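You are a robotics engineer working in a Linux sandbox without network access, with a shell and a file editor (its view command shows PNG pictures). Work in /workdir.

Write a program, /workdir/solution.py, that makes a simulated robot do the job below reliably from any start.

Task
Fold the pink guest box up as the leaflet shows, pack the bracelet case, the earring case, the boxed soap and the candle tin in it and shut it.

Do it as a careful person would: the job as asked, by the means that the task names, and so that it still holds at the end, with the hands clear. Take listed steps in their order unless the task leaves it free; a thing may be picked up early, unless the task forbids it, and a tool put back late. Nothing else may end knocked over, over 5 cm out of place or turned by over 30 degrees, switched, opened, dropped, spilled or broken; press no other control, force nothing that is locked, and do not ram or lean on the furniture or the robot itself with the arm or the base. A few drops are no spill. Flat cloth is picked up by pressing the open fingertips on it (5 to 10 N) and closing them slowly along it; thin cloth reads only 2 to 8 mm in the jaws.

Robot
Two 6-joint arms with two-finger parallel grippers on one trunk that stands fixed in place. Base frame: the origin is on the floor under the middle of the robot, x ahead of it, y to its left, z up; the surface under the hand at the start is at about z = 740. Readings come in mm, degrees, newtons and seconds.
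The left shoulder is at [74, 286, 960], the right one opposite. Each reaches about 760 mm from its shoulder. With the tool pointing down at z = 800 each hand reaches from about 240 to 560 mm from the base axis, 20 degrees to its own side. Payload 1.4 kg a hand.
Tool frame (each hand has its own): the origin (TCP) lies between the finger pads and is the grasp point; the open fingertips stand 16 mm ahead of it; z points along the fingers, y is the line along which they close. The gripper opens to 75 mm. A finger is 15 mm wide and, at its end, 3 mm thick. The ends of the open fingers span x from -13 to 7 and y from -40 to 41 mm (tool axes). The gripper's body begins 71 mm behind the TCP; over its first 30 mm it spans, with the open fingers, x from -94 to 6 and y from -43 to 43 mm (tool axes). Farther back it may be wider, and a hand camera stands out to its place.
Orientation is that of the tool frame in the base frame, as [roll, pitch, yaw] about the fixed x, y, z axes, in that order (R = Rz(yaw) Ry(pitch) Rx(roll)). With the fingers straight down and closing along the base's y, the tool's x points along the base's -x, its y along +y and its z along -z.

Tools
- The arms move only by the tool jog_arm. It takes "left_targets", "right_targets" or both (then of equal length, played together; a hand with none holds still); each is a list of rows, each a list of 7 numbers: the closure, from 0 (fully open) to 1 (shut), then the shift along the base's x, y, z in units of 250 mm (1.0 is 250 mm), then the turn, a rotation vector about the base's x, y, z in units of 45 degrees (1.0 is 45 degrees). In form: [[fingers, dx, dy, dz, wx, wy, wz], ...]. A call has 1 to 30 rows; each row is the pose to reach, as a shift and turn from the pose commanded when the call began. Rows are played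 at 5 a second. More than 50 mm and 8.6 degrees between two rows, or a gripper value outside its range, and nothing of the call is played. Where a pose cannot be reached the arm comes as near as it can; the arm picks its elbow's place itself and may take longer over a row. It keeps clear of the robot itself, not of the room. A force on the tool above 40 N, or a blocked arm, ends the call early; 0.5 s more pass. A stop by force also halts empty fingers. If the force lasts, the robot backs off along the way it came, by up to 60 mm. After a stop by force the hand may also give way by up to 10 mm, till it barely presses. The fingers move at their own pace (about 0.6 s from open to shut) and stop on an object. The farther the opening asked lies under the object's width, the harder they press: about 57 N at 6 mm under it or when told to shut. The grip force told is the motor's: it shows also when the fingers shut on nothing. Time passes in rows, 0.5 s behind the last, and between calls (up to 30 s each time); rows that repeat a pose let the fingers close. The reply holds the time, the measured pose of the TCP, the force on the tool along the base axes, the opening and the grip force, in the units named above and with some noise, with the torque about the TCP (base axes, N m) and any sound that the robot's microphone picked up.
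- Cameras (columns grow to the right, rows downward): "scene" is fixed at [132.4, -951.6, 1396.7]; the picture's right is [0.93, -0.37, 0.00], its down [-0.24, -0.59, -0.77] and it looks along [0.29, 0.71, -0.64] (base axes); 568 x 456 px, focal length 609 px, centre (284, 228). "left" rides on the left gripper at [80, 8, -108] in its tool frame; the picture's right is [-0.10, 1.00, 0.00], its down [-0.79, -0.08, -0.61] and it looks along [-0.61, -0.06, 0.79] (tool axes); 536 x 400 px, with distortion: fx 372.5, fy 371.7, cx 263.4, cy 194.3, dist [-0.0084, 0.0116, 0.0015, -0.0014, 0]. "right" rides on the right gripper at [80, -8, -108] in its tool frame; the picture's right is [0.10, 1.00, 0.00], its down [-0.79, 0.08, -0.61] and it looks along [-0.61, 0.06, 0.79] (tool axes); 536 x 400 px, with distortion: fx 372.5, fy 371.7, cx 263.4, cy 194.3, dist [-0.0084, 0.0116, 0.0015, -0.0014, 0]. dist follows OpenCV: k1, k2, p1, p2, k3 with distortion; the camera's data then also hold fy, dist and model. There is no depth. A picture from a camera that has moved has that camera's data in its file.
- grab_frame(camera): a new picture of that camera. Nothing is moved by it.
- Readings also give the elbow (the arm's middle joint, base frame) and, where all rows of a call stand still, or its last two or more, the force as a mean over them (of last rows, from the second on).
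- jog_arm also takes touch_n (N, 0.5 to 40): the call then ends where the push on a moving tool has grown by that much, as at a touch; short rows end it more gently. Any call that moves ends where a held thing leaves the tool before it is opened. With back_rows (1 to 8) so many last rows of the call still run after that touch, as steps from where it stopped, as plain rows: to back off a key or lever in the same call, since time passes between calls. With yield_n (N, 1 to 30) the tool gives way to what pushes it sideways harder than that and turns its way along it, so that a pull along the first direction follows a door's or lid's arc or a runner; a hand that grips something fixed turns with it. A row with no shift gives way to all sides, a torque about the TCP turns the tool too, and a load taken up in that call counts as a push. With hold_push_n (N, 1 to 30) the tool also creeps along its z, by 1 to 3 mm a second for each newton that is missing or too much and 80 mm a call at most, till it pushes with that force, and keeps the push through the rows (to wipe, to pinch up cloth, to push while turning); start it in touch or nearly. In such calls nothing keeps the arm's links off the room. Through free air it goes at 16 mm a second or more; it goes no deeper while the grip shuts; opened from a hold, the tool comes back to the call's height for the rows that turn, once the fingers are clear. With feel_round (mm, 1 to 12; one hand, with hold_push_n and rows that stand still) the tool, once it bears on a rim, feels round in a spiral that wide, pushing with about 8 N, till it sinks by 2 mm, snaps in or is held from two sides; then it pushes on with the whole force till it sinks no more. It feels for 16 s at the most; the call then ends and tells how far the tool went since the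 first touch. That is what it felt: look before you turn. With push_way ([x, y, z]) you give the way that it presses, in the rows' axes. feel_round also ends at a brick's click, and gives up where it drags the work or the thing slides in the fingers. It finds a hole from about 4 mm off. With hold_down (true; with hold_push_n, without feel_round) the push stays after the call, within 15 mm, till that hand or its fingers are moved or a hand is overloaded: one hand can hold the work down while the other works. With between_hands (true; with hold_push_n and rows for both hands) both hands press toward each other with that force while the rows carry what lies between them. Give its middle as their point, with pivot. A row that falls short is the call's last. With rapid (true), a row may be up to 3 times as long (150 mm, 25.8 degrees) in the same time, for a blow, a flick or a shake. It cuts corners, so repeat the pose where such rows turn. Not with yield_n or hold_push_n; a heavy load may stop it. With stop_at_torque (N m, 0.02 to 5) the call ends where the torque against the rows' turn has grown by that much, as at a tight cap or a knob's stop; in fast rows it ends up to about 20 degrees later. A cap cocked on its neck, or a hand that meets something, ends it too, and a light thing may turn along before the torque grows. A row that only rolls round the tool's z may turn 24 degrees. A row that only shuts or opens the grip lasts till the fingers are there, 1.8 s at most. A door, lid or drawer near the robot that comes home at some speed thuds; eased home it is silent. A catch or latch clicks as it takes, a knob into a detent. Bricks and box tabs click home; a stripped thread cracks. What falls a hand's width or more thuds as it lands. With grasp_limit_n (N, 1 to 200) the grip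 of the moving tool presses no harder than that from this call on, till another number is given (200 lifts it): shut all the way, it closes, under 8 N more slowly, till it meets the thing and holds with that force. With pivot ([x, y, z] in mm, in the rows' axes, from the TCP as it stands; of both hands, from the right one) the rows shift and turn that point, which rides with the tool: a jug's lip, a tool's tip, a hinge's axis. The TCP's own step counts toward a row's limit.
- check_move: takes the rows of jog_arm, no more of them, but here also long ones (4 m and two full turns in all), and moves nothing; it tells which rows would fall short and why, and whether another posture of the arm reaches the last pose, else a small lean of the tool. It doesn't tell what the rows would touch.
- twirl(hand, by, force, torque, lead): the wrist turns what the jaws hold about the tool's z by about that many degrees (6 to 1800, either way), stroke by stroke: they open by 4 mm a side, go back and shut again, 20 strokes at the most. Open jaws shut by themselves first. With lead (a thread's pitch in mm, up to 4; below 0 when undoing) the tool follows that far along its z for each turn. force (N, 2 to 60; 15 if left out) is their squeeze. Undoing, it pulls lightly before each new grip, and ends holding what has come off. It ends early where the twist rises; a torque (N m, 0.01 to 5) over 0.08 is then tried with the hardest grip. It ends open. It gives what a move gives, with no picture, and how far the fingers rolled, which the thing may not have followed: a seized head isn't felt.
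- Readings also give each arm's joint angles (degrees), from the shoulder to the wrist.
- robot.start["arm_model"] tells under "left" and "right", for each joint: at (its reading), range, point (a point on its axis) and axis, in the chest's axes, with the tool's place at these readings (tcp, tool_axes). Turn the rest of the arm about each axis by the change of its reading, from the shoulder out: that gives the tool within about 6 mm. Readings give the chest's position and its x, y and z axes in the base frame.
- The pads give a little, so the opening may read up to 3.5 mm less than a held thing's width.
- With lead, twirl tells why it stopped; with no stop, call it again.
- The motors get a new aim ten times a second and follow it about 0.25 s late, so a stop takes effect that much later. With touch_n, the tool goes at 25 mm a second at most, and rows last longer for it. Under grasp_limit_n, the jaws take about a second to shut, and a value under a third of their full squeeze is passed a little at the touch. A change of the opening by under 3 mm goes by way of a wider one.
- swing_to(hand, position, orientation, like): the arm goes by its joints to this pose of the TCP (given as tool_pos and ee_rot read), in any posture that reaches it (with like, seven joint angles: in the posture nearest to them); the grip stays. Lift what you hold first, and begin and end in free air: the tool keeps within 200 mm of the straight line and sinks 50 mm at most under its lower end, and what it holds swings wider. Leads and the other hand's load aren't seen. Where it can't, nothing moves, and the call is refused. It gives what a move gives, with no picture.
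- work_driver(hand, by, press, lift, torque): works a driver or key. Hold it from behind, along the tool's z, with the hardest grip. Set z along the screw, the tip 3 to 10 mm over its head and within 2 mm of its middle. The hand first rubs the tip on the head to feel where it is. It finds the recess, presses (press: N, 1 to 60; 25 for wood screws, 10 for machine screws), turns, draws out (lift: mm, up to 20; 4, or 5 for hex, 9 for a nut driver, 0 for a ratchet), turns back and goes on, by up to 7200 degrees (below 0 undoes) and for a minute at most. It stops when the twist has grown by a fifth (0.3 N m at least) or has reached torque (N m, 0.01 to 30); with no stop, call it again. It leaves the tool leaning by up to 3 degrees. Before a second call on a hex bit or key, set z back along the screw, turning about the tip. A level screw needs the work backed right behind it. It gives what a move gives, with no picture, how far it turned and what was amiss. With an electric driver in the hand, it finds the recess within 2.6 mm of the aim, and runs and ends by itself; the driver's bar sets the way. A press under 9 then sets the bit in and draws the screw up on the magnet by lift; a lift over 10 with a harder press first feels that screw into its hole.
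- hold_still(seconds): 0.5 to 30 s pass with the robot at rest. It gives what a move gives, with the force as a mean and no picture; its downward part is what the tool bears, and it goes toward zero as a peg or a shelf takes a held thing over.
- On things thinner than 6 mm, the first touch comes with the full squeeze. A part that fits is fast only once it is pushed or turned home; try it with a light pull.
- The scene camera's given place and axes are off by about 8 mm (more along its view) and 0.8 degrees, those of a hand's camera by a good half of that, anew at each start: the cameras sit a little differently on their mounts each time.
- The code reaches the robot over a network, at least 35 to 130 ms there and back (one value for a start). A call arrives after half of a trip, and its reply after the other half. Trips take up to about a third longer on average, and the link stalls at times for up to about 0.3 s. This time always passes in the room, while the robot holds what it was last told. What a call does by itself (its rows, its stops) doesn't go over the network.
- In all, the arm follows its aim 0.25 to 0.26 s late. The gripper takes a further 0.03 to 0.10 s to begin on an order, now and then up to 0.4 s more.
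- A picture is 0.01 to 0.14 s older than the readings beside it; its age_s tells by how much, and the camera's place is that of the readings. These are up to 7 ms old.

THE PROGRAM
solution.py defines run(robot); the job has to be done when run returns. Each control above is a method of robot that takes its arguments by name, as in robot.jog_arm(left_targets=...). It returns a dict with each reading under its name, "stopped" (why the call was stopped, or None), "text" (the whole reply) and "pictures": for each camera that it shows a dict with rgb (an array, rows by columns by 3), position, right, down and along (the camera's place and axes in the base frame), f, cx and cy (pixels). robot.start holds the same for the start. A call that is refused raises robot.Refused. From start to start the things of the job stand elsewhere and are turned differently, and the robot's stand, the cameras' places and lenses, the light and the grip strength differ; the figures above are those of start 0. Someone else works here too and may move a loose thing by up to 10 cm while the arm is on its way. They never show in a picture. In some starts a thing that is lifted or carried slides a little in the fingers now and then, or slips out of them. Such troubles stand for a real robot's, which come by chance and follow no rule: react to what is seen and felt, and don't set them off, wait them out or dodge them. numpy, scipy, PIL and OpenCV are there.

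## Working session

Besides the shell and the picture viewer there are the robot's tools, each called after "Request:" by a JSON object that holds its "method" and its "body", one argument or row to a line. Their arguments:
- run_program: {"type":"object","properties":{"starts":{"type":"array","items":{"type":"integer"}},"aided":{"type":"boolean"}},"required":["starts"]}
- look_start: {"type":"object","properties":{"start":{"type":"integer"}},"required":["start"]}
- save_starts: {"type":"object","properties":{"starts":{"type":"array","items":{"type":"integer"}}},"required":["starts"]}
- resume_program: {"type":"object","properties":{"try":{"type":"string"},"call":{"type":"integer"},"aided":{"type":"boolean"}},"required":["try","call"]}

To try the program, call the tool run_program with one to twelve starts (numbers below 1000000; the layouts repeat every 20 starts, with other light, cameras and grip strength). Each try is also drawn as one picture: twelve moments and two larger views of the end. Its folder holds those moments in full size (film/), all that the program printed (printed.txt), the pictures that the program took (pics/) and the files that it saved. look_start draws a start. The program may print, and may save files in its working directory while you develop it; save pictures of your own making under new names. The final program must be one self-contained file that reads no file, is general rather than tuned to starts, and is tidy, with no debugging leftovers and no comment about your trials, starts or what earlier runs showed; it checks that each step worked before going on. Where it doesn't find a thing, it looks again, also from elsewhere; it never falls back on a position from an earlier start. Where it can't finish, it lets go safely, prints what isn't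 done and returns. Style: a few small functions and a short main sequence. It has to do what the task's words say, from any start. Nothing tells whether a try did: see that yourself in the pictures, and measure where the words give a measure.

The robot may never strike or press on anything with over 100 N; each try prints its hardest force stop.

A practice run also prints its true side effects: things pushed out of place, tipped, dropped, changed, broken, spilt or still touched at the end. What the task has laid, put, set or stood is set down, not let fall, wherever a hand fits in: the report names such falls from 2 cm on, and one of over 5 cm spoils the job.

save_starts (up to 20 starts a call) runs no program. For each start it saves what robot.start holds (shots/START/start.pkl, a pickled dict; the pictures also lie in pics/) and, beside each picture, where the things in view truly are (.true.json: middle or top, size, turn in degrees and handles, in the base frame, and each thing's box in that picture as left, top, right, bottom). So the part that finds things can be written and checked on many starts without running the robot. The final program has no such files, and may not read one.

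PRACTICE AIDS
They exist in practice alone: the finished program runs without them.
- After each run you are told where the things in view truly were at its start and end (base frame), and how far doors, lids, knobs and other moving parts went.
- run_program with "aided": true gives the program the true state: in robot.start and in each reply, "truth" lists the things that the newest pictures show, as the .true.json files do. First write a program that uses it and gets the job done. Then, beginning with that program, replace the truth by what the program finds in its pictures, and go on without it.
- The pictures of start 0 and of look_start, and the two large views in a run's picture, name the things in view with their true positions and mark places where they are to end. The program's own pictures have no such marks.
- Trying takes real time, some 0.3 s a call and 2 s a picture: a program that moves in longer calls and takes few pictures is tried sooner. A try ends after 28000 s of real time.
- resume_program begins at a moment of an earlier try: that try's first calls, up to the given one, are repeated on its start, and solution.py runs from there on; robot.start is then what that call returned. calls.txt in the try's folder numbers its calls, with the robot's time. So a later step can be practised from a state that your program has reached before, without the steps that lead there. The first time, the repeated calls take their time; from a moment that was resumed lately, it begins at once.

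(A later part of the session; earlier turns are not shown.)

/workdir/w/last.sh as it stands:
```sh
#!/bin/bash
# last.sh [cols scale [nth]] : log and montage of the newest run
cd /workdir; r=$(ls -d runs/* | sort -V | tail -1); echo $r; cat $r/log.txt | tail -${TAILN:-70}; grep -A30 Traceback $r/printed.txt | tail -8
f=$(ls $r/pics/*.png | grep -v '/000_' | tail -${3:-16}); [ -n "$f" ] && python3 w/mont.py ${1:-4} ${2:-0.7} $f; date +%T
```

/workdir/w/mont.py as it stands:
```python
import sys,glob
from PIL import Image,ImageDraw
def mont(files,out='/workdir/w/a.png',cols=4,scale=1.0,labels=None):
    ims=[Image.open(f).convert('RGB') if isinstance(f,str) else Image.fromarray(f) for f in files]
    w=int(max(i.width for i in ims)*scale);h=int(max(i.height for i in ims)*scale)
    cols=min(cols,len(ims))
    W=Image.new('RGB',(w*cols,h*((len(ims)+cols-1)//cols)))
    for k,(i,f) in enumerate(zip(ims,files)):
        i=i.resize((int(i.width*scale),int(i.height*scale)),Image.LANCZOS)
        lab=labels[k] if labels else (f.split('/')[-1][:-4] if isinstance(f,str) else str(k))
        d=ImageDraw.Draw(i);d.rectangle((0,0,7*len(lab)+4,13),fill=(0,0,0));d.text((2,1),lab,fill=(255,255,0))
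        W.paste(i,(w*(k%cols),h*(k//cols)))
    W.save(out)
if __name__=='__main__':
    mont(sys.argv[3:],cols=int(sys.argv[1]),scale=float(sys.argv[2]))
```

```bash
cd /workdir; TAILN=100 w/last.sh 3 0.9
```

```text
runs/028_start17
0 see [0. 0.] 0 0  
room right 18.0
5 top [1. 0.] 0 0 Sf=9 
6 held [1. 0.] 0 0 Sf=9 | r [ 76.37 -67.5   -3.35] off [-21.86  -1.5  -19.8 ] rot [-0.11  4.87  0.9 ] w 0
7 see [ 1. -1.] 0 0 Sf=9 
room right 18.0
11 top [-6.  0.] 0 0 Sf=39 
12 held [-6.  0.] 0 0 Sf=39 | r [ 98.5  -65.03  10.16] off [-0.06  1.97 -6.29] rot [0.81 0.25 0.31] w 49
13 see [-7.  0.] 0 0 Sf=20 
room right 18.0
17 top [-7.  0.] 0 0 Sf=136 Eff=-3 Ebf=-3 | r [ 10.59 -68.26  25.31] off [ 1.86 -2.26 -1.09] rot [-0.18 -0.14 -0.07] w 75
18 held [-7.  0.] 0 0 Sf=136 Eff=-4 Ebf=-4 
20 see [-7. -1.] 0 0 Sf=79 
room right 18.0
23 see [42. -1.] 0 0 Sf=79 
room right 15.68
27 top [41. -1.] 0 0 Sn=6 Sf=79 
28 held [41. -1.] 0 0 Sn=6 Sf=79 | r [-39.54 -48.42  -1.52] off [ 16.69   2.58 -17.97] rot [ 1.01 -4.09  1.58] w 3
29 see [41. -1.] 0 0 Sn=6 Sf=79 
room right 14.99
33 top [42.  0.] 0 0 Sn=46 Sf=78 
34 held [47.  0.] 0 0 Sn=39 Sf=78 | r [-60.43 -50.01  11.1 ] off [-3.46  0.99 -5.35] rot [-0.2   0.21  0.6 ] w 49
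35 see [47.  0.] 0 0 Sn=19 Sf=78 
room right 17.99
39 top [48.  0.] 0 0 Sn=136 Sf=78 Efn=-2 | r [ 30.97 -64.88  29.05] off [-0.3   1.12  2.65] rot [ 0.07 -0.37  0.15] w 75
40 held [48.  0.] 0 0 Sn=136 Sf=78 Efn=-3 
42 see [48.  0.] 0 0 Sn=78 Sf=78 
KEPT sides 42
room right 18.0
48 top [48.  0.] 0 0 Sn=78 Sf=90 Ebf=153 | r [118.48 -55.26  34.47] off [-1.74  0.39  1.47] rot [-0.23 -0.05  0.83] w 2
50 see [48.  0.] 0 0 Sn=78 Sf=79 Ebf=88 
room right 17.99
53 top [48.  0.] 0 0 Sn=90 Sf=79 Ebf=88 | r [-21.89 -56.57  34.11] off [ 2.33 -0.93  1.11] rot [-0.08 -0.17 -0.91] w 3
55 see [48.  0.] 0 0 Sn=79 Sf=79 Ebf=88 
room left 17.81
63 top [48.  0.] 0 0 Sn=79 Sf=90 Eff=152 Ebf=88 | l [116.79  56.16  33.56] off [-3.43  0.51  0.56] rot [ 0.18  0.28 -1.75] w 2
65 see [47.  0.] 0 0 Sf=79 Eff=87 Ebf=88 
room left 17.96
68 top [47.  0.] 0 0 Sn=88 Efn=153 Eff=87 Ebf=88 | l [-22.97  55.97  32.47] off [ 2.25  0.33 -0.53] rot [ 0.18 -0.25  0.94] w 2
70 see [47.  0.] 0 0 Sn=79 Efn=88 Eff=87 Ebf=88 
KEPT ears 72
room left 18.0
77 top [48. -1.] 0 0 Sn=79 Efn=88 Eff=114 T=6 
78 held [48. -1.] 0 0 Sn=79 Efn=88 Eff=98 T=6 | l [ 32.58 150.31   1.04] off [  0.58 -10.31 -15.57] rot [-2.84 -1.01  1.43] w 12
79 see [48. -1.] 0 0 Sn=79 Efn=88 Eff=87 Ebn=88 T=6 
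room left 18.0
83 top [48. -5.] 0 0 Sn=79 Efn=88 Eff=106 T=26 I=13 
84 held [48. -5.] 0 0 Sn=79 Efn=88 Eff=106 T=24 I=14 | l [ 32.34 163.    12.3 ] off [-0.66  3.72 -3.15] rot [-0.05  0.24  0.8 ] w 53
85 see [48. -5.] 0 0 Efn=88 Eff=87 Ebn=87 T=8 
room left 18.0
89 top [48. -5.] 0 0 Sn=79 Efn=87 Eff=122 T=34 I=15 
90 held [48. -8.] 0 0 Sn=79 Efn=87 Eff=108 T=30 I=14 | l [ 32.97 159.45  12.17] off [-0.03  4.48 -2.57] rot [ 0.09 -0.05  0.4 ] w 53
91 see [48. -8.] 0 0 Sn=79 Efn=87 Eff=87 Ebn=87 T=12 I=2 
room left 18.0
95 top [ 48. -12.] 0 0 Sn=79 Efn=87 Eff=108 T=35 I=15 
96 held [ 48. -12.] 0 0 Sn=79 Efn=87 Eff=108 T=35 I=15 | l [ 32.98 155.17  11.73] off [-0.02  3.8  -2.14] rot [ 0.36 -0.05  0.5 ] w 52
97 see [ 48. -12.] 0 0 Efn=87 Eff=87 Ebn=87 T=14 I=2 
room left 17.75
101 1 [47. -9.] 0 0 Sn=79 Sf=79 Efn=87 Ebn=87 Ebf=87 T=12 I=2 | l [ 31.63 193.81   5.32] off [-1.37  0.61  1.47] rot [-0.38  0.12  0.15] w 0
102 4 [47. -9.] 0 0 Sn=79 Sf=79 Efn=87 Ebn=87 Ebf=87 F=6 T=28 I=10 | l [ 31.98 179.99  37.67] off [-1.02  6.86 -4.46] rot [ 0.87  0.29 -0.24] w 0
103 7 [47. -9.] 0 0 Sn=79 Sf=79 Efn=87 Ebn=87 Ebf=87 F=21 T=40 I=15 | l [ 31.41 151.5   66.23] off [-1.59  9.04 -0.64] rot [1.58 0.37 0.16] w 0
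104 10 [47. -9.] 0 0 Sn=79 Efn=87 Eff=87 Ebn=87 Ebf=87 F=38 T=56 I=15 | l [ 31.22 110.8   81.09] off [-1.78  3.39  1.11] rot [ 0.27 -0.1  -0.25] w 0
105 13 [47. -9.] 0 0 Sn=79 Efn=87 Eff=87 Ebn=87 Ebf=87 F=61 T=78 I=15 | l [31.42 80.94 70.03] off [-1.58  5.53 -1.52] rot [ 0.8   0.22 -0.34] w 33
106 16 [47. -9.] 0 0 Sn=80 Efn=106 Eff=107 Ebn=87 Ebf=87 F=78 T=78 I=13 | l [31.39 74.65 62.67] off [-1.61  6.12  6.48] rot [ 0.69  0.2  -0.24] w 57
107 19 [47. -9.] 0 0 Sn=86 Efn=124 Eff=124 Ebn=87 Ebf=87 F=89 T=77 I=14 | l [32.46 67.   52.05] off [-0.54 -0.75 13.34] rot [-0.91  0.07 -0.13] w 63
108 22 [47. -9.] 0 0 Sn=91 Efn=129 Eff=130 Ebn=87 Ebf=87 F=92 T=78 I=16 | l [31.92 59.11 45.9 ] off [ -1.08 -11.01  24.65] rot [-3.22  0.21 -0.29] w 51
109 25 [47. -9.] 0 0 Sn=91 Efn=129 Eff=130 Ebn=87 Ebf=87 F=92 T=78 I=16 | l [31.98 59.9  45.33] off [ -1.02 -16.    35.83] rot [-4.01 -0.3  -0.08] w 48
110 shut [ 47. -10.] 0 0 Sn=92 Efn=128 Eff=128 Ebn=87 Ebf=87 F=92 T=73 I=24 | l [30.87 61.51 45.19] off [ -2.13 -14.39  35.69] rot [-4.53  0.6  -0.13] w 41
111 see [ 47. -10.] 0 0 Sn=92 Efn=124 Eff=124 Ebn=87 Ebf=87 F=91 T=63 I=39 
KEPT front 111
18:14:49
```

```bash
cd /workdir; ls; ls p w runs; cat p/a_geom.py; cat w/dev.py; cat solution.py
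```

```text
p
pics
runs
shots
solution.py
start0
w
p:
a_geom.py
b_arm.py
d_fold.py

runs:
002_start0
003_start17
003_start6
004_start17
005_start17
006_start17
007_start6
008_start6
009_start6
010_start6
011_start6
012_start6
013_start6
014_start6
015_start6
016_start6
017_start6
018_start6
019_start6
020_start6
021_start6
022_start6
023_start17
024_start17
025_start17
026_start17
027_start17
028_start17

w:
C.pkl
__pycache__
a.png
b.png
balls.pkl
cal.py
dev.py
dry.py
fold.py
geo.py
kin.py
kin0.py
last.sh
lib.py
lib0.py
mont.py
rect.py
t1.py
t10.py
t11.py
t12.py
t13.py
t2.py
t3.py
t4.py
t5.py
t6.py
t7.py
t8.py
t9.py
tr.py
vis0.py
"""Folds the pink guest box, packs it and shuts it.

Places are in mm, angles in degrees.  The world frame is that of the flat blank as first
seen: origin on top of the middle of its floor, y toward the front wall, x away from the robot.
"""
from collections import namedtuple
from itertools import product

import cv2
import numpy as np
from scipy import ndimage
from scipy.spatial.transform import Rotation

X, Y, Z = np.eye(3)
NONE = np.zeros(3)


class Failed(Exception):
    """A step could not be done."""


# ---------------------------------------------------------------- geometry

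def vec(*values):
    return np.array(values, float)


def norm(v):
    return float(np.linalg.norm(v))


def sin(a):
    return np.sin(np.radians(a))


def cos(a):
    return np.cos(np.radians(a))


def atan2(y, x):
    return np.degrees(np.arctan2(y, x))


def turn(v):
    """Rotation matrix of a rotation vector in degrees."""
    return cv2.Rodrigues(np.radians(np.asarray(v, float)))[0]


def turn_of(R):
    return np.degrees(Rotation.from_matrix(R).as_rotvec())


def down(yaw=0., tilt=0., toward=0.):
    """Tool pointing down, its camera on the side opposite to yaw, its tip leading by tilt toward an azimuth."""
    return turn(vec(sin(toward), -cos(toward), 0) * tilt) @ turn(Z * yaw) @ np.diag([-1., 1, -1])


# ---------------------------------------------------------------- the blank

def mirrored(half):
    return half + [(-x, y) for x, y in half[::-1]]


def flat_panels():
    """name: (parent, point on its crease, direction away from the parent, outline) in the flat blank."""
    panels = {
        'floor': (None, (0, 0), (0, 1), mirrored([(86.5, -91.6), (86.5, 91.6)])),
        'front': ('floor', (0, 91.6), (0, 1), mirrored([(86.5, 91.6), (86.5, 144.6)])),
        'ridge': ('front', (0, 144.6), (0, 1), mirrored([(84, 144.6), (84, 151.3)])),
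        'inner': ('ridge', (0, 151.3), (0, 1), mirrored([(84, 151.3), (81, 202.4), (63, 202.4), (61, 205.4),
                                                         (31, 205.4), (29, 202.4)])),
        'back': ('floor', (0, -91.6), (0, -1), mirrored([(86.5, -144.8), (86.5, -91.6)])),
        'lid': ('back', (0, -144.8), (0, -1), mirrored([(82.2, -318), (82.2, -144.8)])),
        'flap': ('lid', (0, -318), (0, -1), mirrored([(66, -364.2), (78, -318)]))}
    wing = [(82.2, -149.5), (82.2, -312.5), (127.8, -294.4), (127.8, -198), (115.5, -176.4), (99.8, -157.4)]
    ear = [(89.5, 88), (138, 88), (138, 128), (128, 148.2), (89.5, 148.2)]
    for where, s in (('far', 1), ('near', -1)):
        side = where + ' side'
        panels[side] = ('floor', (s * 86.5, 0), (s, 0),
                        [(s * 86.5, -88), (s * 139.9, -88), (s * 139.9, 88), (s * 86.5, 88)][::s])
        panels[where + ' wing'] = ('lid', (s * 82.2, -245), (s, 0), [(s * x, y) for x, y in wing][::s])
        for end, e in (('front', 1), ('back', -1)):
            panels[f'{where} {end} ear'] = (side, (s * 114, e * 88), (0, e), [(s * x, e * y) for x, y in ear][::s * e])
    return {name: (parent, vec(*at, 0), vec(*out, 0), np.array([(*p, 0.) for p in outline]))
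            for name, (parent, at, out, outline) in panels.items()}


PANELS = flat_panels()
CARD = 3.


class Box:
    """Where the blank lies and how far each crease is bent."""

    def __init__(self):
        self.at = np.zeros(3)
        self.yaw = 0.
        self.bend = dict.fromkeys(PANELS, 0.)

    def way(self, *v):
        return turn(Z * self.yaw) @ vec(*v)

    def place(self, *p):
        return self.at + self.way(*p)

    def frames(self, **bends):
        """name: (R, t) that carry each panel from the flat blank to the world."""
        bend, frames = {**self.bend, **bends}, {None: (turn(Z * self.yaw), self.at)}
        for name, (parent, at, out, _) in PANELS.items():
            R, t = frames[parent]
            fold, hinge = turn(vec(out[1], -out[0], 0) * bend[name]), at - Z * CARD / 2
            frames[name] = R @ fold, t + R @ (hinge - fold @ hinge)
        return frames

    def rims(self, skip=()):
        """Points along the edges of the panels."""
        frames, points = self.frames(), [-1000 * Z]
        for name, (_, _, _, outline) in PANELS.items():
            if name not in skip:
                R, t = frames[name]
                for a, b in zip(outline, np.roll(outline, -1, 0)):
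                    points.append(np.linspace(a, b, int(norm(b - a) / 10) + 2) @ R.T + t)
        return np.vstack(points)


"""development harness: the parts in p/, with truth in place of sight"""
import os,sys,pickle,glob
sys.path.insert(0,'/workdir/w')
for f in sorted(glob.glob('/workdir/p/*.py')): exec(compile(open(f).read(),f,'exec'))
np.set_printoptions(precision=1,suppress=True,linewidth=160)
LOG=open('log.txt','a') if 'runs' in os.getcwd() else sys.stdout
def note(*a): print(*a,file=LOG,flush=True)
NAMES={'right side':'near side','left side':'far side','right front ear':'near front ear','left front ear':'far front ear','right back ear':'near back ear','left back ear':'far back ear','front wall':'front','wall top':'ridge','inner wall':'inner','back wall':'back','lid':'lid','right lid wing':'near wing','left lid wing':'far wing','lid flap':'flap'}
AB={'near side':'Sn','far side':'Sf','near front ear':'Efn','far front ear':'Eff','near back ear':'Ebn','far back ear':'Ebf','front':'F','ridge':'T','inner':'I','back':'B','lid':'L','near wing':'Wn','far wing':'Wf','flap':'P'}
MEM={}; CALLS=[0]; PICS=[]
class Spy:
    def __init__(s,r): s.r=r; s.start=r.start; s.Refused=r.Refused; s.fresh=set(); s.keep(r.start)
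    def keep(s,o):
        if o.get('truth'): MEM.update({t['name']:t for t in o['truth']}); s.fresh={t['name'] for t in o['truth']}
        extra=[l for l in o.get('text','').split('\n') if l and not l.startswith(('t:','left_','right_','chest','left joints','right joints'))]
        if extra and o is not s.start and not o.get('pictures'): note('   !',CALLS[0],extra)
        return o
    def __getattr__(s,k):
        def f(**kw):
            CALLS[0]+=1; return s.keep(getattr(s.r,k)(**kw))
        return f
def true_box(robot):
    B,c=robot.true_base; t=MEM['pink guest box']; at=B.T@(vec(*t['centre'])-c); yaw=(t['yaw']-atan2(B[1,0],B[0,0]))%360-180
    return at,yaw,t['tilt'],{v:MEM['pink guest box '+k]['now'] for k,v in NAMES.items() if 'pink guest box '+k in robot.link.fresh}
def tell(robot,tag='',arm=None):
    if DRY or 'pink guest box' not in MEM: return
    at,yaw,tilt,b=true_box(robot); s=''
    if arm: n=robot.now(arm); s=f"| {arm.name[0]} {n.p} off {n.p-arm.aim.p} rot {turn_of(n.R@arm.aim.R.T)} w {n.width:.0f}"
    note(CALLS[0],tag,at[:2].round(0),f'{yaw:.0f}',tilt,' '.join(f'{AB[k]}={v:.0f}' for k,v in b.items() if abs(v)>1.5),s)
DRY='/tmp' in os.getcwd()
def see_true(robot,arm=None):
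    if DRY: return
    at,yaw,tilt,b=true_box(robot); robot.box.at=at*[1,1,0]; robot.box.yaw=yaw; robot.box.bend.update(b); tell(robot,'see')
see=see_true
def known(link,key):
    import cal
    C=pickle.load(open('/workdir/w/C.pkl','rb')); link=Spy(link)
    if 'left_tool_pos' not in link.start: link.start=link.hold_still(seconds=.5)
    r=Robot(link)
    for a in (r.left,r.right):
        c=C[key,a.name]; a.base=c.B,c.c; a.errors=c.x; r.settle(a)
    r.true_base=c.B,c.c; see(r); return r
def snap(robot,cam='scene'):
    if not DRY: robot.link.grab_frame(camera=cam)
def keep(robot,tag='end'):
    pickle.dump((CALLS[0],dict(MEM),robot.box.__dict__,robot.clear,[{**a.__dict__,'aim':tuple(a.aim)} for a in (robot.left,robot.right)]),open(f'state_{tag}.pkl','wb')); note('KEPT',tag,CALLS[0])
def restore(robot,run,tag):
    n,m,b,robot.clear,arms=pickle.load(open(glob.glob(f'/workdir/runs/{run}_*/state_{tag}.pkl')[0],'rb')); CALLS[0]=n; robot.box.__dict__.update(b)
    for k,v in m.items(): MEM.setdefault(k,v)
    for a,d in zip((robot.left,robot.right),arms): a.__dict__.update(d); a.aim=Aim(*a.aim)
    see(robot)
import sys; sys.path.insert(0,'/workdir/w')
from dev import *
def run(link):
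    r=known(link,'003_start17'); L,R=r.left,r.right
    r.park(L)
    fold_over(r,[R],'far side',(66,75,50),[(0,82),(0,110)],142)
    carry_box(r,R,X*52)
    fold_over(r,[R],'near side',(66,75,50),[(0,82),(30,82),(0,110)],142); keep(r,'sides')
    fold_ears(r,R,'back',[(0,82),(0,110)])
    fold_ears(r,L,'front',[(-15,55),(-15,120)]); keep(r,'ears'); snap(r)
    fold_front(r); keep(r,'front'); snap(r); snap(r,'left')
```

```bash
cd /workdir; cat p/b_arm.py
```

```text
# ---------------------------------------------------------------- the arms

LOWEST, HIGHEST = vec(-148, -88, 2, -88, 2, -118), vec(173, 118, 175, 88, 178, 118)
STIFFNESS = vec(1.35, 1.35, 1.35, .2, .2, .2)  # N m per degree
LASH = vec(.155, .03, .03, .07, .04, .04)  # how far a joint trails its reading
TIP = vec(0, 0, 15.5)
OPEN = 75.
# Balls that cover an arm: link, centre, radius, and 1 for a pair on the fingers, 2 for a fixed pair.
BALLS = [(6, 5, 4, 13, 1, 1), (6, -5, 17, -13, 1, 1), (6, 2, 21, -45, 6, 1), (6, -24, 14, -34, 1, 1),
         (6, -69, 15, -47, 4, 1), (6, -23, 21, -67, 3, 1), (6, 1, 32, -76, 4, 2), (6, -83, 35, -83, 5, 2),
         (6, -40, 37, -86, 5, 2), (6, -42, 0, -135, 24, 0), (6, -45, 0, -152, 30, 0), (6, 90, 0, -118, 8, 0),
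         (6, 35, 0, -111, 8, 0), (4, -60, 0, 0, 35, 0), (4, 0, 0, -5, 32, 0), (3, 8, 0, 8, 43, 0),
         (2, 0, 0, 0, 45, 0)] + [(2, -60, 0, z, 34, 0) for z in (50, 100, 150, 200)]
BALLS = np.array([(link, x, y * s, z, r, s * (pair == 1)) for link, x, y, z, r, pair in BALLS
                  for s in ((1, -1) if pair else (1,))], float)
RADII = BALLS[:, 4]

# What a hand is to do: the place midway between its fingertips, its orientation and opening, the force
# that it exerts and where along the closing line, and in how many rows it gets there (0: by the distance).
Aim = namedtuple('Aim', 'p R width force lever rows', defaults=(OPEN, NONE, 0., 0))


class Arm:
    """Kinematics of one arm, with the errors of its readings as calibrated."""

    def __init__(self, name):
        self.name, self.sign = name, 1. if name == 'right' else -1.
        s = self.sign
        self.axes = np.array([Z * s, Y, Y, Y, X * s, Z * s])
        self.pivots = np.array([[60, 0, 960], [80, 0, 960], [80, 0, 1224], [20, 0, 1469], [20, 0, 1543],
                                [20, 0, 1578], [64, 0, 1709.3]]) - Y * 300 * s
        self.base = np.eye(3), np.zeros(3)
        self.errors = np.zeros(24)  # base shift and turn, joint offsets, camera shift and turn, sag
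        self.travel = np.zeros(6)
        self.q = self.aim = None

    def links(self, q):
        """Orientation and origin of each link, the tool last, in the base frame."""
        R, t, Rs, ts = np.eye(3), NONE, [], []
        for axis, pivot, angle in zip(self.axes, self.pivots, q - vec(0, 0, 0, 0, 90, 0)):
            ts.append(R @ pivot + t)
            R = R @ turn(axis * angle)
            t = ts[-1] - R @ pivot
            Rs.append(R)
        return np.array(Rs + [R]), np.array(ts + [R @ self.pivots[6] + t])

    def pose(self, q):
        Rs, ts = self.links(q)
        return ts[6], Rs[6]

    def angles(self, p, R):
        """Joint angles for a pose of the TCP in the base frame, and the reach that is left."""
        x, y, z = p - R @ vec(44, 0, 166.3) - self.pivots[0]
        M = turn(-Z * atan2(y, x)) @ R
        pitch = atan2(M[0, 2], M[2, 2]) % 360
        r, z = np.hypot(x, y) - 20 - 74 * sin(pitch), z - 74 * cos(pitch)
        elbow = np.degrees(np.arccos(np.clip((r * r + z * z - 264 ** 2 - 252.24 ** 2) / (2 * 264 * 252.24), -1, 1)))
        shoulder = atan2(r, z) - atan2(252.24 * sin(elbow), 264 + 252.24 * cos(elbow))
        q = vec(self.sign * atan2(y, x), shoulder, elbow + 13.76, pitch - shoulder - elbow - 13.76,
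                90 - self.sign * np.degrees(np.arcsin(np.clip(M[1, 2], -1, 1))), self.sign * atan2(M[1, 0], M[1, 1]))
        return q, 512 - np.hypot(r, z)

    def torques(self, q, loads):
        """Joint torques of forces, given as (last joint that bears it, place, force)."""
        Rs, ts = self.links(q)
        axes, torques = np.einsum('kij,kj->ki', Rs[:6], self.axes), np.zeros(6)
        for last, place, force in loads(Rs, ts):
            torques[:last + 1] += (np.cross(force, axes) * (place - ts[:6])).sum(1)[:last + 1] / 1000
        return torques

    def weight(self, q):
        return self.torques(q, lambda Rs, ts: [
            (1, (ts[1] + ts[2]) / 2, -12.75 * Z), (2, (ts[2] + ts[3]) / 2, -9.81 * Z), (3, ts[3], -3.92 * Z),
            (4, ts[4], -3.92 * Z), (5, ts[6] + Rs[6] @ vec(-44, 0, -100), -7.85 * Z)])

    def to_world(self, errors=None):
        e = self.errors if errors is None else errors
        R = turn(e[3:6]) @ self.base[0].T
        return R, e[:3] - R @ self.base[1]

    def tool(self, q, travel=0., errors=None, weight=None):
        """Where the tool truly is in the world at these readings."""
        e = self.errors if errors is None else errors
        p, R = self.pose(q + e[6:12] + e[18:] * (self.weight(q) if weight is None else weight) - LASH * travel)
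        B, t = self.to_world(e)
        return B @ p + t, B @ R

    def solve(self, aim):
        """True joint angles at an aim, those to command for it, and the room left to the arm's limits."""
        B, t = self.to_world()
        true, reach = self.angles(B.T @ (aim.p - aim.R @ TIP - t), B.T @ aim.R)
        q = true - self.errors[6:12]
        q = q - self.errors[18:] * self.weight(q)
        if aim.force.any():
            point = TIP + Y * aim.lever
            q = q + self.torques(true, lambda Rs, ts: [(5, ts[6] + Rs[6] @ point, B.T @ aim.force)]) / STIFFNESS
        return true, q, min(3 * reach, 3 * min((q - LOWEST).min(), (HIGHEST - q).min(), q[2] - 22))

    def balls(self, q, width):
        Rs, ts = self.links(q)
        link = BALLS[:, 0].astype(int)
        return np.einsum('kij,kj->ki', Rs[link], BALLS[:, 1:4] + BALLS[:, 5:] * Y * width / 2) + ts[link]

    def survey(self, aims, things=None):
        """The room that the arm has by itself through these aims, and its balls as it lies and as commanded."""
        room, balls = 99., []
        B, t = self.to_world()
        for aim in aims:
            true, q, slack = self.solve(aim)
            if slack < 0:
                return slack - 100, None
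            pair = np.array([self.balls(true, aim.width), self.balls(q, aim.width)])
            torso = np.hypot(np.maximum(pair[..., 0] - 155, 0), np.maximum(abs(pair[..., 2] - 823) - 39, 0))
            x, _, z = (pair[0] @ B.T + t).T
            leaflet = (245 - x) * cos(20) + z * sin(20)
            room = min(room, slack + 5, (torso - RADII).min() - 12, (leaflet - RADII).min() - 8,
                       (z - RADII)[BALLS[:, 5] == 0].min() - 8)
            if things is not None:
                room = min(room, hand_gap(aim, things) + 5)
            balls.append(pair)
        return room, np.array(balls)


def hand_gap(aim, points):
    """Least distance from the fingers, the gripper's body and the camera to some points."""
    x, y, z = ((points - aim.p) @ aim.R + TIP).T
    up, out = 15.5 - z, abs(y) - aim.width / 2
    finger = np.max([-up, x - 7, (-x - 6 - .93 * up) * .73, -out, out - np.maximum(2 + .16 * up, .37 * up - 1.2),
                     up - 87], 0)
    body = np.max([z + 71, -z - 230, x - 6, -94 - x, abs(y) - 45], 0)
    camera = np.max([z + 88, -z - 145, x - 105, -x, abs(y) - 32], 0)
    return min(finger.min(), body.min(), camera.min())


def arm_gap(a, b):
    """Least distance between two arms, each given by its balls at several aims."""
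    gaps = np.linalg.norm(a[:, None, :, :, None] - b[None, :, :, None], axis=-1) - RADII[:, None] - RADII
    return gaps.min() - 14


def between(a, b, t):
    return Aim(a.p + (b.p - a.p) * t, turn(turn_of(b.R @ a.R.T) * t) @ a.R, a.width + (b.width - a.width) * t,
               a.force + (b.force - a.force) * t, a.lever + (b.lever - a.lever) * t)


def raised(aim, height):
    return aim._replace(p=vec(*aim.p[:2], max(aim.p[2], height)), force=NONE, rows=0)


class Robot:
    """Moves the two arms by aims in the world frame."""

    def __init__(self, link):
        self.link, self.reading = link, link.start
        self.left, self.right = Arm('left'), Arm('right')
        self.box = Box()
        self.items = {}
        self.clear = 90.  # height at which the fingertips pass over everything
        for arm in (self.left, self.right):
            self.settle(arm)

    def other(self, arm):
        return self.left if arm is self.right else self.right

    def width(self, arm):
        return self.reading[arm.name + '_width']

    def joints(self, arm):
        R = Rotation.from_euler('xyz', self.reading[arm.name + '_ee_rot'], degrees=True).as_matrix()
        return arm.angles(vec(*self.reading[arm.name + '_tool_pos']), R)[0]

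    def now(self, arm):
        p, R = arm.tool(self.joints(arm), arm.travel)
        return Aim(p + R @ TIP, R, min(OPEN, self.width(arm)))

    def settle(self, arm):
        """Takes the measured pose as the commanded one."""
        arm.q, arm.aim = self.joints(arm), self.now(arm)

    def play(self, arm, rows, **options):
        """Plays rows of (joint angles, opening), cut to the length that the robot takes."""
        steps, q, longest = [], arm.q, 2.8 if options.get('rapid') else 1
        for goal, width in rows:
            (p0, R0), (p1, R1) = arm.pose(q), arm.pose(goal)
            n = int(max(norm(p1 - p0) / 42, norm(turn_of(R1 @ R0.T)) / 7.6) / longest) + 1
            steps += [(q + (goal - q) * k / n, width) for k in range(1, n + 1)]
            q = goal
        for first in range(0, len(steps), 30):
            (p0, R0), targets = arm.pose(arm.q), []
            for q, width in steps[first:first + 30]:
                p, R = arm.pose(q)
                targets.append([float(np.clip(1 - width / OPEN, 0, 1)), *((p - p0) / 250).tolist(),
                                *(turn_of(R @ R0.T) / 45).tolist()])
                arm.travel, arm.q = np.clip(arm.travel + (q - arm.q) / .4, -1, 1), q
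            self.reading = self.link.jog_arm(**{arm.name + '_targets': targets}, **options)
            if self.reading['stopped'] or 'out of reach' in self.reading['text']:
                self.settle(arm)
                raise Failed(f'the {arm.name} arm was held up')

    def trace(self, arm, start, aims, pace=14):
        """Rows along straight lines through the aims."""
        rows = []
        for aim in aims:
            n = aim.rows or int(max(norm(aim.p - start.p) / pace, norm(turn_of(aim.R @ start.R.T)) / 7.5,
                                    norm(aim.force - start.force) / 6) + 1)
            for k in range(1, n + 1):
                step = between(start, aim, k / n)
                _, q, slack = arm.solve(step)
                if slack < -8:
                    raise Failed(f'the {arm.name} arm does not reach')
                rows.append((q, step.width))
            start = aim
        return rows

    def move(self, arm, *aims, pace=14, **options):
        rows = self.trace(arm, arm.aim, aims, pace)
        arm.aim = aims[-1]._replace(rows=0)
        self.play(arm, rows, **options)

    def shut(self, arm, force, *aims):
        """Shuts the jaws with a limited force, moving through the aims or else at rest."""
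        rows = self.trace(arm, arm.aim, aims or [arm.aim._replace(rows=3)])
        arm.aim = (aims[-1] if aims else arm.aim)._replace(width=0., rows=0)
        self.play(arm, [(q, 0.) for q, _ in rows], grasp_limit_n=force)

    def wait(self, seconds):
        self.reading = self.link.hold_still(seconds=seconds)

    def lying(self, arm):
        """The balls of an arm as it stands."""
        return np.array([[arm.balls(arm.solve(arm.aim)[0], arm.aim.width), arm.balls(arm.q, arm.aim.width)]])

    def fly(self, arm, aim, over=None):
        """Up, across by the joints and down to the aim; round the other arm if that is in the way."""
        over = self.clear if over is None else over
        start, end = self.highest(arm, arm.aim, over), self.highest(arm, aim, over)
        away, best = -Y * arm.sign, None
        for detour in (0, 60, 120):
            stops = [start] + [a._replace(p=a.p + away * detour) for a in (start, end) if detour] + [end]
            qs = [arm.solve(a)[1] for a in stops]
            way = [a + (b - a) * t for a, b in zip(qs, qs[1:]) for t in np.linspace(0, 1, 9)]
            room = arm_gap(np.array([[arm.balls(q, OPEN)] * 2 for q in way]), self.lying(self.other(arm)))
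            if best is None or room > best[0] + 3:
                best = room, qs
            if room > 0:
                break
        loose = [arm.aim._replace(force=NONE)] if arm.aim.force.any() else []
        rows = self.trace(arm, arm.aim, loose + [start], 28) if start.p[2] > arm.aim.p[2] + 1 or loose else []
        rows += [(q, aim.width) for q in best[1][1:]]
        if end.p[2] > aim.p[2] + 1:
            rows += self.trace(arm, end, [aim._replace(rows=0)], 22)
        arm.aim = aim._replace(rows=0)
        self.play(arm, rows)

    @staticmethod
    def highest(arm, aim, height):
        """The aim raised to a height, or as near to it as the arm reaches."""
        while arm.solve(raised(aim, height))[2] < 0 and height > aim.p[2]:
            height -= 8
        return raised(aim, height)

    def park(self, arm):
        self.fly(arm, Aim(self.box.at + vec(-40, -250 * arm.sign, max(130, self.clear)), down(), arm.aim.width))

    def things(self, skip=()):
        """Points that a hand has to keep off."""
        return np.vstack([self.box.rims(skip)] + [item.rim() for item in self.items.values()])

    def choose(self, plans, things=None, holds=None):
        """Of plans, given as (arm, aims), the one that leaves most room; with holds, also the other hand's aim."""
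        best, others = (-np.inf, None, None, None), {}
        for rank, (arm, aims) in enumerate(plans):
            if best[0] > 18 - .01 * rank:
                break
            other = self.other(arm)
            room, balls = arm.survey(aims[::max(1, len(aims) // 6)] + aims[-1:], things)
            if arm not in others and room > -50:
                near = self.things(UNDERFOOT)
                others[arm] = ([(*other.survey([aim], near), aim) for aim in holds(other)] if holds
                               else [(99., self.lying(other), None)])
            for place, (own, hold_balls, hold) in enumerate(others.get(arm, ())):
                cost = .01 * (rank + place)
                if min(room, own, 18) - cost > max(best[0], -50):
                    score = min(room, own, arm_gap(balls, hold_balls), 18) - cost
                    if score > best[0]:
                        best = score, arm, aims, hold
        note('room', best[1] and best[1].name, round(best[0], 2))
        if best[0] < -8:
            raise Failed('the hands have no room')
        return best[1:]


UNDERFOOT = ('floor', 'front', 'ridge', 'inner', 'back', 'lid', 'flap')
```

```bash
cd /workdir; cat p/d_fold.py; cat w/last.sh; cat w/dry.py
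```

```text
# ---------------------------------------------------------------- folding

KEEPS = .58  # share of its bend that a crease keeps


def crease(box, name, along):
    """A point on a panel's crease, the level direction away from it, and the panel's length."""
    parent, at, out, outline = PANELS[name]
    R, t = box.frames()[parent]
    length = 51. if name == 'inner' else ((outline - at) @ out).max()
    return R @ (at + abs(np.cross(out, Z)) * along) + t, R @ out, length


def slope(box, name):
    return box.bend[name] + (box.bend['ridge'] + box.bend['front'] if name == 'inner' else 0)


def holds_at(box, spots):
    """Ways for a hand to press the blank down, on spots given as (x, y toward the hand's own side)."""
    def holds(arm):
        return [Aim(box.place(x, -y * arm.sign, 0), down(yaw * arm.sign, tilt, toward * arm.sign), 0., -20 * Z)
                for (x, y), tilt, toward, yaw in product(spots, (20, 32, 44), (90, 55), (0, 50, 90))]
    return holds


def press(robot, arm, hold):
    loose = hold._replace(force=NONE)
    robot.fly(arm, raised(hold, 12))
    robot.move(arm, loose._replace(rows=2), hold)


def flick_aims(box, name, along, face):
    """One fingertip presses inside the crease, the other squeezes the edge, and the hand tilts about the first."""
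    at, out, length = crease(box, name, along)
    upright = down(atan2(out[1], out[0]) + face)
    s, edge = -np.sign(upright[:, 1] @ out), length * cos(slope(box, name))
    inside = min(67 - edge, 20)

    def aim(z, tilt, width, force, rows):
        R = turn(np.cross(out, Z) * tilt) @ upright
        return Aim(at - out * inside + Z * z - R[:, 1] * s * width / 2, R, width, -force * Z,
                   s * (width / 2 - 6.5 * (tilt < 0)), rows)

    span = edge + inside
    return [aim(15, -2.5, OPEN, 0, 0), aim(0, -2.5, OPEN, 0, 3), aim(0, -2.5, OPEN, 18, 3), aim(0, -2.5, span, 18, 3),
            *[aim(0, tilt, span - tilt / 5, 18, 1) for tilt in (9, 21, 33)],
            aim(0, 23, span - 6, 18, 2), aim(0, 15, OPEN, 18, 3), aim(0, 5, OPEN, 0, 3)]


def lift_edge(robot, arms, name, alongs):
    """Bends a flat panel up until a finger can get at its edge."""
    box = robot.box
    for _ in range(7):
        plans = [(arm, flick_aims(box, name, -along * arm.sign, face * arm.sign))
                 for arm, along, face in product(arms, alongs, (90, -90))]
        arm, aims, _ = robot.choose(plans, robot.things(PANELS))
        robot.fly(arm, aims[0], 0 if norm(arm.aim.p - aims[0].p) < 35 and arm.aim.R[:, 1] @ aims[0].R[:, 1] > .8 else None)
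        robot.move(arm, *aims[1:3])
        robot.shut(arm, 13, aims[3])
        arm.aim = aims[3]
        robot.play(arm, [(q, 0.) for q, _ in robot.trace(arm, aims[3], aims[4:7])], rapid=True)
        tell(robot, 'top')
        robot.wait(1.5)
        caught, arm.aim = robot.width(arm) > 32, aims[6]._replace(width=robot.width(arm))
        tell(robot, 'held', arm)
        robot.move(arm, aims[7]._replace(width=min(OPEN, arm.aim.width + 4)), *aims[8:])
        box.bend[name] = 24. if caught else 7.
        see(robot, arm)
        if slope(box, name) > 16:
            return arm
    raise Failed(f'the {name} would not come up')


def push_aim(at, out, length, angle, R, finger, deep, force, width=OPEN):
    """A fingertip, `finger` mm from the hand's middle along `out`, pushes a panel that stands at an angle."""
    along, normal = out * cos(angle) + Z * sin(angle), Z * cos(angle) - out * sin(angle)
    on_face = np.clip((angle - 70) / 40, 0, 1)
    point = (length * along - deep * Z) * (1 - on_face) + ((length - 10) * along - CARD / 2 * normal) * on_face
    s = np.sign(R[:, 1] @ out)
    return Aim(at - Z * CARD / 2 + point - R[:, 1] * s * finger, R, width,
               force * normal - np.interp(angle, [0, 30, 70, 100], [7, 5, 2, 0]) * along, s * finger, 1)


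def sweep_aims(box, name, along, face, top):
    """The pad of the outer finger pushes a raised panel over, and eases it back."""
    at, out, length = crease(box, name, along)
    R, first = down(atan2(out[1], out[0]) + face), box.bend[name]

    def aim(angle, share=1.):
        pushing = push_aim(at, out, length, angle, R, OPEN / 2, 12, 1 + angle / 26)
        return pushing._replace(force=pushing.force * share)

    start = aim(first, 0)
    return ([start._replace(p=start.p + out * 8), start, aim(first)._replace(rows=3)]
            + [aim(a) for a in (*np.arange(first, 60, 5), *np.linspace(62, top, int(top / 7) - 8))]
            + [aim(top * (1 + share) / 2, share) for share in np.linspace(1, 0, 8)])


def fold_over(robot, arms, name, alongs, spots, top):
    """Folds a flat panel far over and holds it there, so that it springs back to upright."""
    box = robot.box
    arm = lift_edge(robot, arms, name, alongs)
    for _ in range(3):
        plans = [(arm, sweep_aims(box, name, -along * arm.sign, face * arm.sign, top))
                 for along, face in product(alongs, (90, -90))]
        arm, aims, hold = robot.choose(plans, robot.things(PANELS), holds_at(box, spots))
        robot.fly(arm, aims[0], 0 if norm(arm.aim.p - aims[0].p) < 40 and arm.aim.R[:, 1] @ aims[0].R[:, 1] > .8 else None)
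        press(robot, robot.other(arm), hold)
        robot.move(arm, *aims[1:-7])
        tell(robot, 'top', arm)
        robot.wait(4)
        tell(robot, 'held')
        robot.move(arm, *aims[-7:])
        box.bend[name] = top * KEEPS
        robot.park(robot.other(arm))
        see(robot, arm)
        if box.bend[name] > top * KEEPS - 9:
            return arm
    raise Failed(f'the {name} would not stay up')


def ear_aims(box, name, face, first, top=154):
    """The jaws pinch an ear from above, turn it far in and bring it back to square."""
    side, end = np.sign(PANELS[name][1][:2])

    def aim(angle, width=0.):
        spin = side * end * angle
        return Aim(box.place(side * 88, end * 88, 33) + turn(Z * spin) @ box.way(0, end * 36, 0),
                   down(box.yaw + face + spin), width, rows=1)

    now = box.bend[name]
    start = aim(now + first, 45.)._replace(p=aim(now).p + box.way(side * 4, 0, 0))
    return ([start] + [aim(a) for a in np.linspace(now + first, top, int((top - now - first) / 7.4) + 2)]
            + [aim(a) for a in np.linspace(top, 90, 10)[1:]])


def fold_ears(robot, arm, end, spots):
    box, other = robot.box, robot.other(arm)
    for name in (f'far {end} ear', f'near {end} ear'):
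        for _ in range(3):
            plans = [(arm, ear_aims(box, name, face, first)) for first, face in product(range(0, 60, 8), (90, -90))]
            try:
                _, aims, hold = robot.choose(plans, holds=None if other.aim.force.any() else holds_at(box, spots))
            except Failed:
                robot.park(other)
                _, aims, hold = robot.choose(plans, holds=holds_at(box, spots))
            if hold:
                robot.fly(arm, raised(aims[0], robot.clear))
                press(robot, other, hold)
            robot.fly(arm, aims[0])
            robot.shut(arm, 20, aims[1]._replace(rows=4))
            robot.move(arm, *aims[2:-9])
            tell(robot, 'top', arm)
            robot.wait(3.5)
            robot.move(arm, *aims[-9:], aims[-1]._replace(width=24.), aims[-1]._replace(width=24.))
            box.bend[name] = 88.
            see(robot, arm)
            if box.bend[name] > 78:
                break
        else:
            raise Failed(f'the {name} would not stay in')
    robot.park(arm)
    robot.park(other)


def carry_box(robot, arm, shift):
    """Pinches the far side and slides the blank."""
    box = robot.box
    plans = [(arm, [Aim(box.place(91, y, 28) + d, down(box.yaw + face), 36.) for d in (NONE, shift)])
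             for y, face in product((-55, -20, 20), (90, -90))]
    _, (start, end), _ = robot.choose(plans)
    robot.fly(arm, start)
    robot.shut(arm, 20)
    robot.move(arm, end._replace(width=0.), end._replace(width=0., rows=1), end._replace(rows=2), pace=8)
    box.at = box.at + shift
    see(robot, arm)


def roll_aims(box, x, face):
    """The leading fingertip rolls the front wall up and over; the jaws then squeeze its two layers together."""
    R, out, first = down(box.yaw + face), box.way(0, 1, 0), slope(box, 'inner')
    hinge, aims = box.place(x, 91.6, 0), []
    walls, rolls = (0, 6, 14, 24, 35, 50, 70, 90, 90, 90), (first, 36, 48, 58, 66, 76, 88, 100, 130, 180)
    for k in np.r_[np.arange(0, 6, .5), np.arange(6, 9.01, .25)]:
        wall, roll = np.interp(k, range(10), walls), max(first, np.interp(k, range(10), rolls))
        ridge = hinge + 53 * (out * cos(wall) + Z * sin(wall)) + 6.7 * (out * cos(wall + roll / 2) + Z * sin(wall + roll / 2))
        width = np.interp(k, [5, 7, 8, 9], [0, 66, 60, 9])
        aim = push_aim(ridge, out, 52, wall + roll, R, -width / 2 - np.interp(k, [0, 7, 8], [4, 2, 0]), 10,
                       np.interp(k, [0, 3, 7, 8, 8.5], [1, 2.5, 4, 4, 0]), width)
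        aims.append(aim._replace(force=aim.force * (.6 if k < 4 else 1)))
    start = aims[0]._replace(force=NONE)
    return [start._replace(p=start.p + out * 8), start, aims[0]._replace(rows=2)] + aims


def fold_front(robot):
    box, arm = robot.box, robot.left
    lift_edge(robot, [arm], 'inner', (-15, 10))
    plans = [(arm, roll_aims(box, x, face)) for x, face in product((-15, 10), (0, 180))]
    _, aims, hold = robot.choose(plans, robot.things(PANELS), holds_at(box, [(-15, 55), (-15, 40), (-15, 70)]))
    robot.fly(arm, aims[0])
    press(robot, robot.right, hold)
    for k in range(1, len(aims), 3):
        robot.move(arm, *aims[k:k + 3])
        tell(robot, k, arm)
    robot.shut(arm, 30)
    tell(robot, 'shut', arm)
    robot.move(arm, arm.aim._replace(width=30., rows=3))
    box.bend.update(front=90., ridge=90., inner=90.)
    see(robot, arm)


#!/bin/bash
# last.sh [cols scale [nth]] : log and montage of the newest run
cd /workdir; r=$(ls -d runs/* | sort -V | tail -1); echo $r; cat $r/log.txt | tail -${TAILN:-70}; grep -A30 Traceback $r/printed.txt | tail -8
f=$(ls $r/pics/*.png | grep -v '/000_' | tail -${3:-16}); [ -n "$f" ] && python3 w/mont.py ${1:-4} ${2:-0.7} $f; date +%T
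"""kinematic dry run: python3 w/dry.py START"""
import traceback,sys,os,pickle,json,glob,runpy; sys.path.insert(0,'/workdir/w')
from kin import *
class Fake:
    class Refused(Exception): pass
    def __init__(s,n):
        s.start=pickle.load(open(f'/workdir/shots/{n}/start.pkl','rb')); T={}
        for f in glob.glob(f'/workdir/shots/{n}/pics/*.true.json'):
            d=json.load(open(f))
            for t in (d if isinstance(d,list) else d['things']): T[t['name']]=t
        if len(sys.argv)>2: T['pink guest box']['centre'][0]+=float(sys.argv[2])
        s.start['truth']=list(T.values()); s.r={k:v for k,v in s.start.items()}; s.r['text']=''; s.r['stopped']=None
        s.cmd={h:pose(s.r,h) for h in SIGN}
    def jog_arm(s,left_targets=None,right_targets=None,rapid=False,**kw):
        for h,rows in (('left',left_targets),('right',right_targets)):
            if not rows: continue
            p0,R0=s.cmd[h]; pp,RR=p0,R0; q=joints(s.r,h); worst=np.full(3,999.)
            for i,w in enumerate(rows):
                p=p0+np.array(w[1:4])*250; R=rot(np.array(w[4:])*np.pi/4)@R0; k=3 if rapid else 1
                assert 0<=w[0]<=1,(h,i,w)
                assert np.linalg.norm(p-pp)<50*k and np.degrees(np.linalg.norm(rv(R@RR.T)))<8.6*k,('row too long',h,i,np.linalg.norm(p-pp),np.degrees(np.linalg.norm(rv(R@RR.T))))
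                q,e=ik(h,p,R,q); pp,RR=p,R
                o='left' if h=='right' else 'right'; gp=gaps(h,q,w[0],joints(s.r,o),1-s.r[o+"_width"]/75); worst=np.minimum(worst,[-e,*gp])
            if worst[0]<-1 or worst[1:].min()<3: print('TIGHT',[f.name+':'+str(f.lineno) for f in traceback.extract_stack() if f.filename.endswith(('solution.py','_fold.py','_pack.py','_see.py'))],h,worst.round(0))
            s.cmd[h]=(p,R); s.r=dict(s.r); s.r[h+'_tool_pos']=list(p); s.r[h+'_ee_rot']=list(Rot.from_matrix(R).as_euler('xyz',degrees=True)); s.r[h+'_joint angles']=list(np.insert(q,2,0)); s.r[h+'_width']=75*(1-w[0])
        return s.r
    def moved(s,d): s.start['truth'][[t['name'] for t in s.start['truth']].index('pink guest box')]['centre'][0]+=d
    def hold_still(s,seconds): return {**s.r,'left_width':45,'right_width':45}
    def grab_frame(s,camera): return s.r
os.makedirs('/tmp/runs',exist_ok=True); os.chdir('/tmp/runs'); open('log.txt','w')
runpy.run_path('/workdir/solution.py')['run'](Fake(int(sys.argv[1]))); print('dry ok')
```

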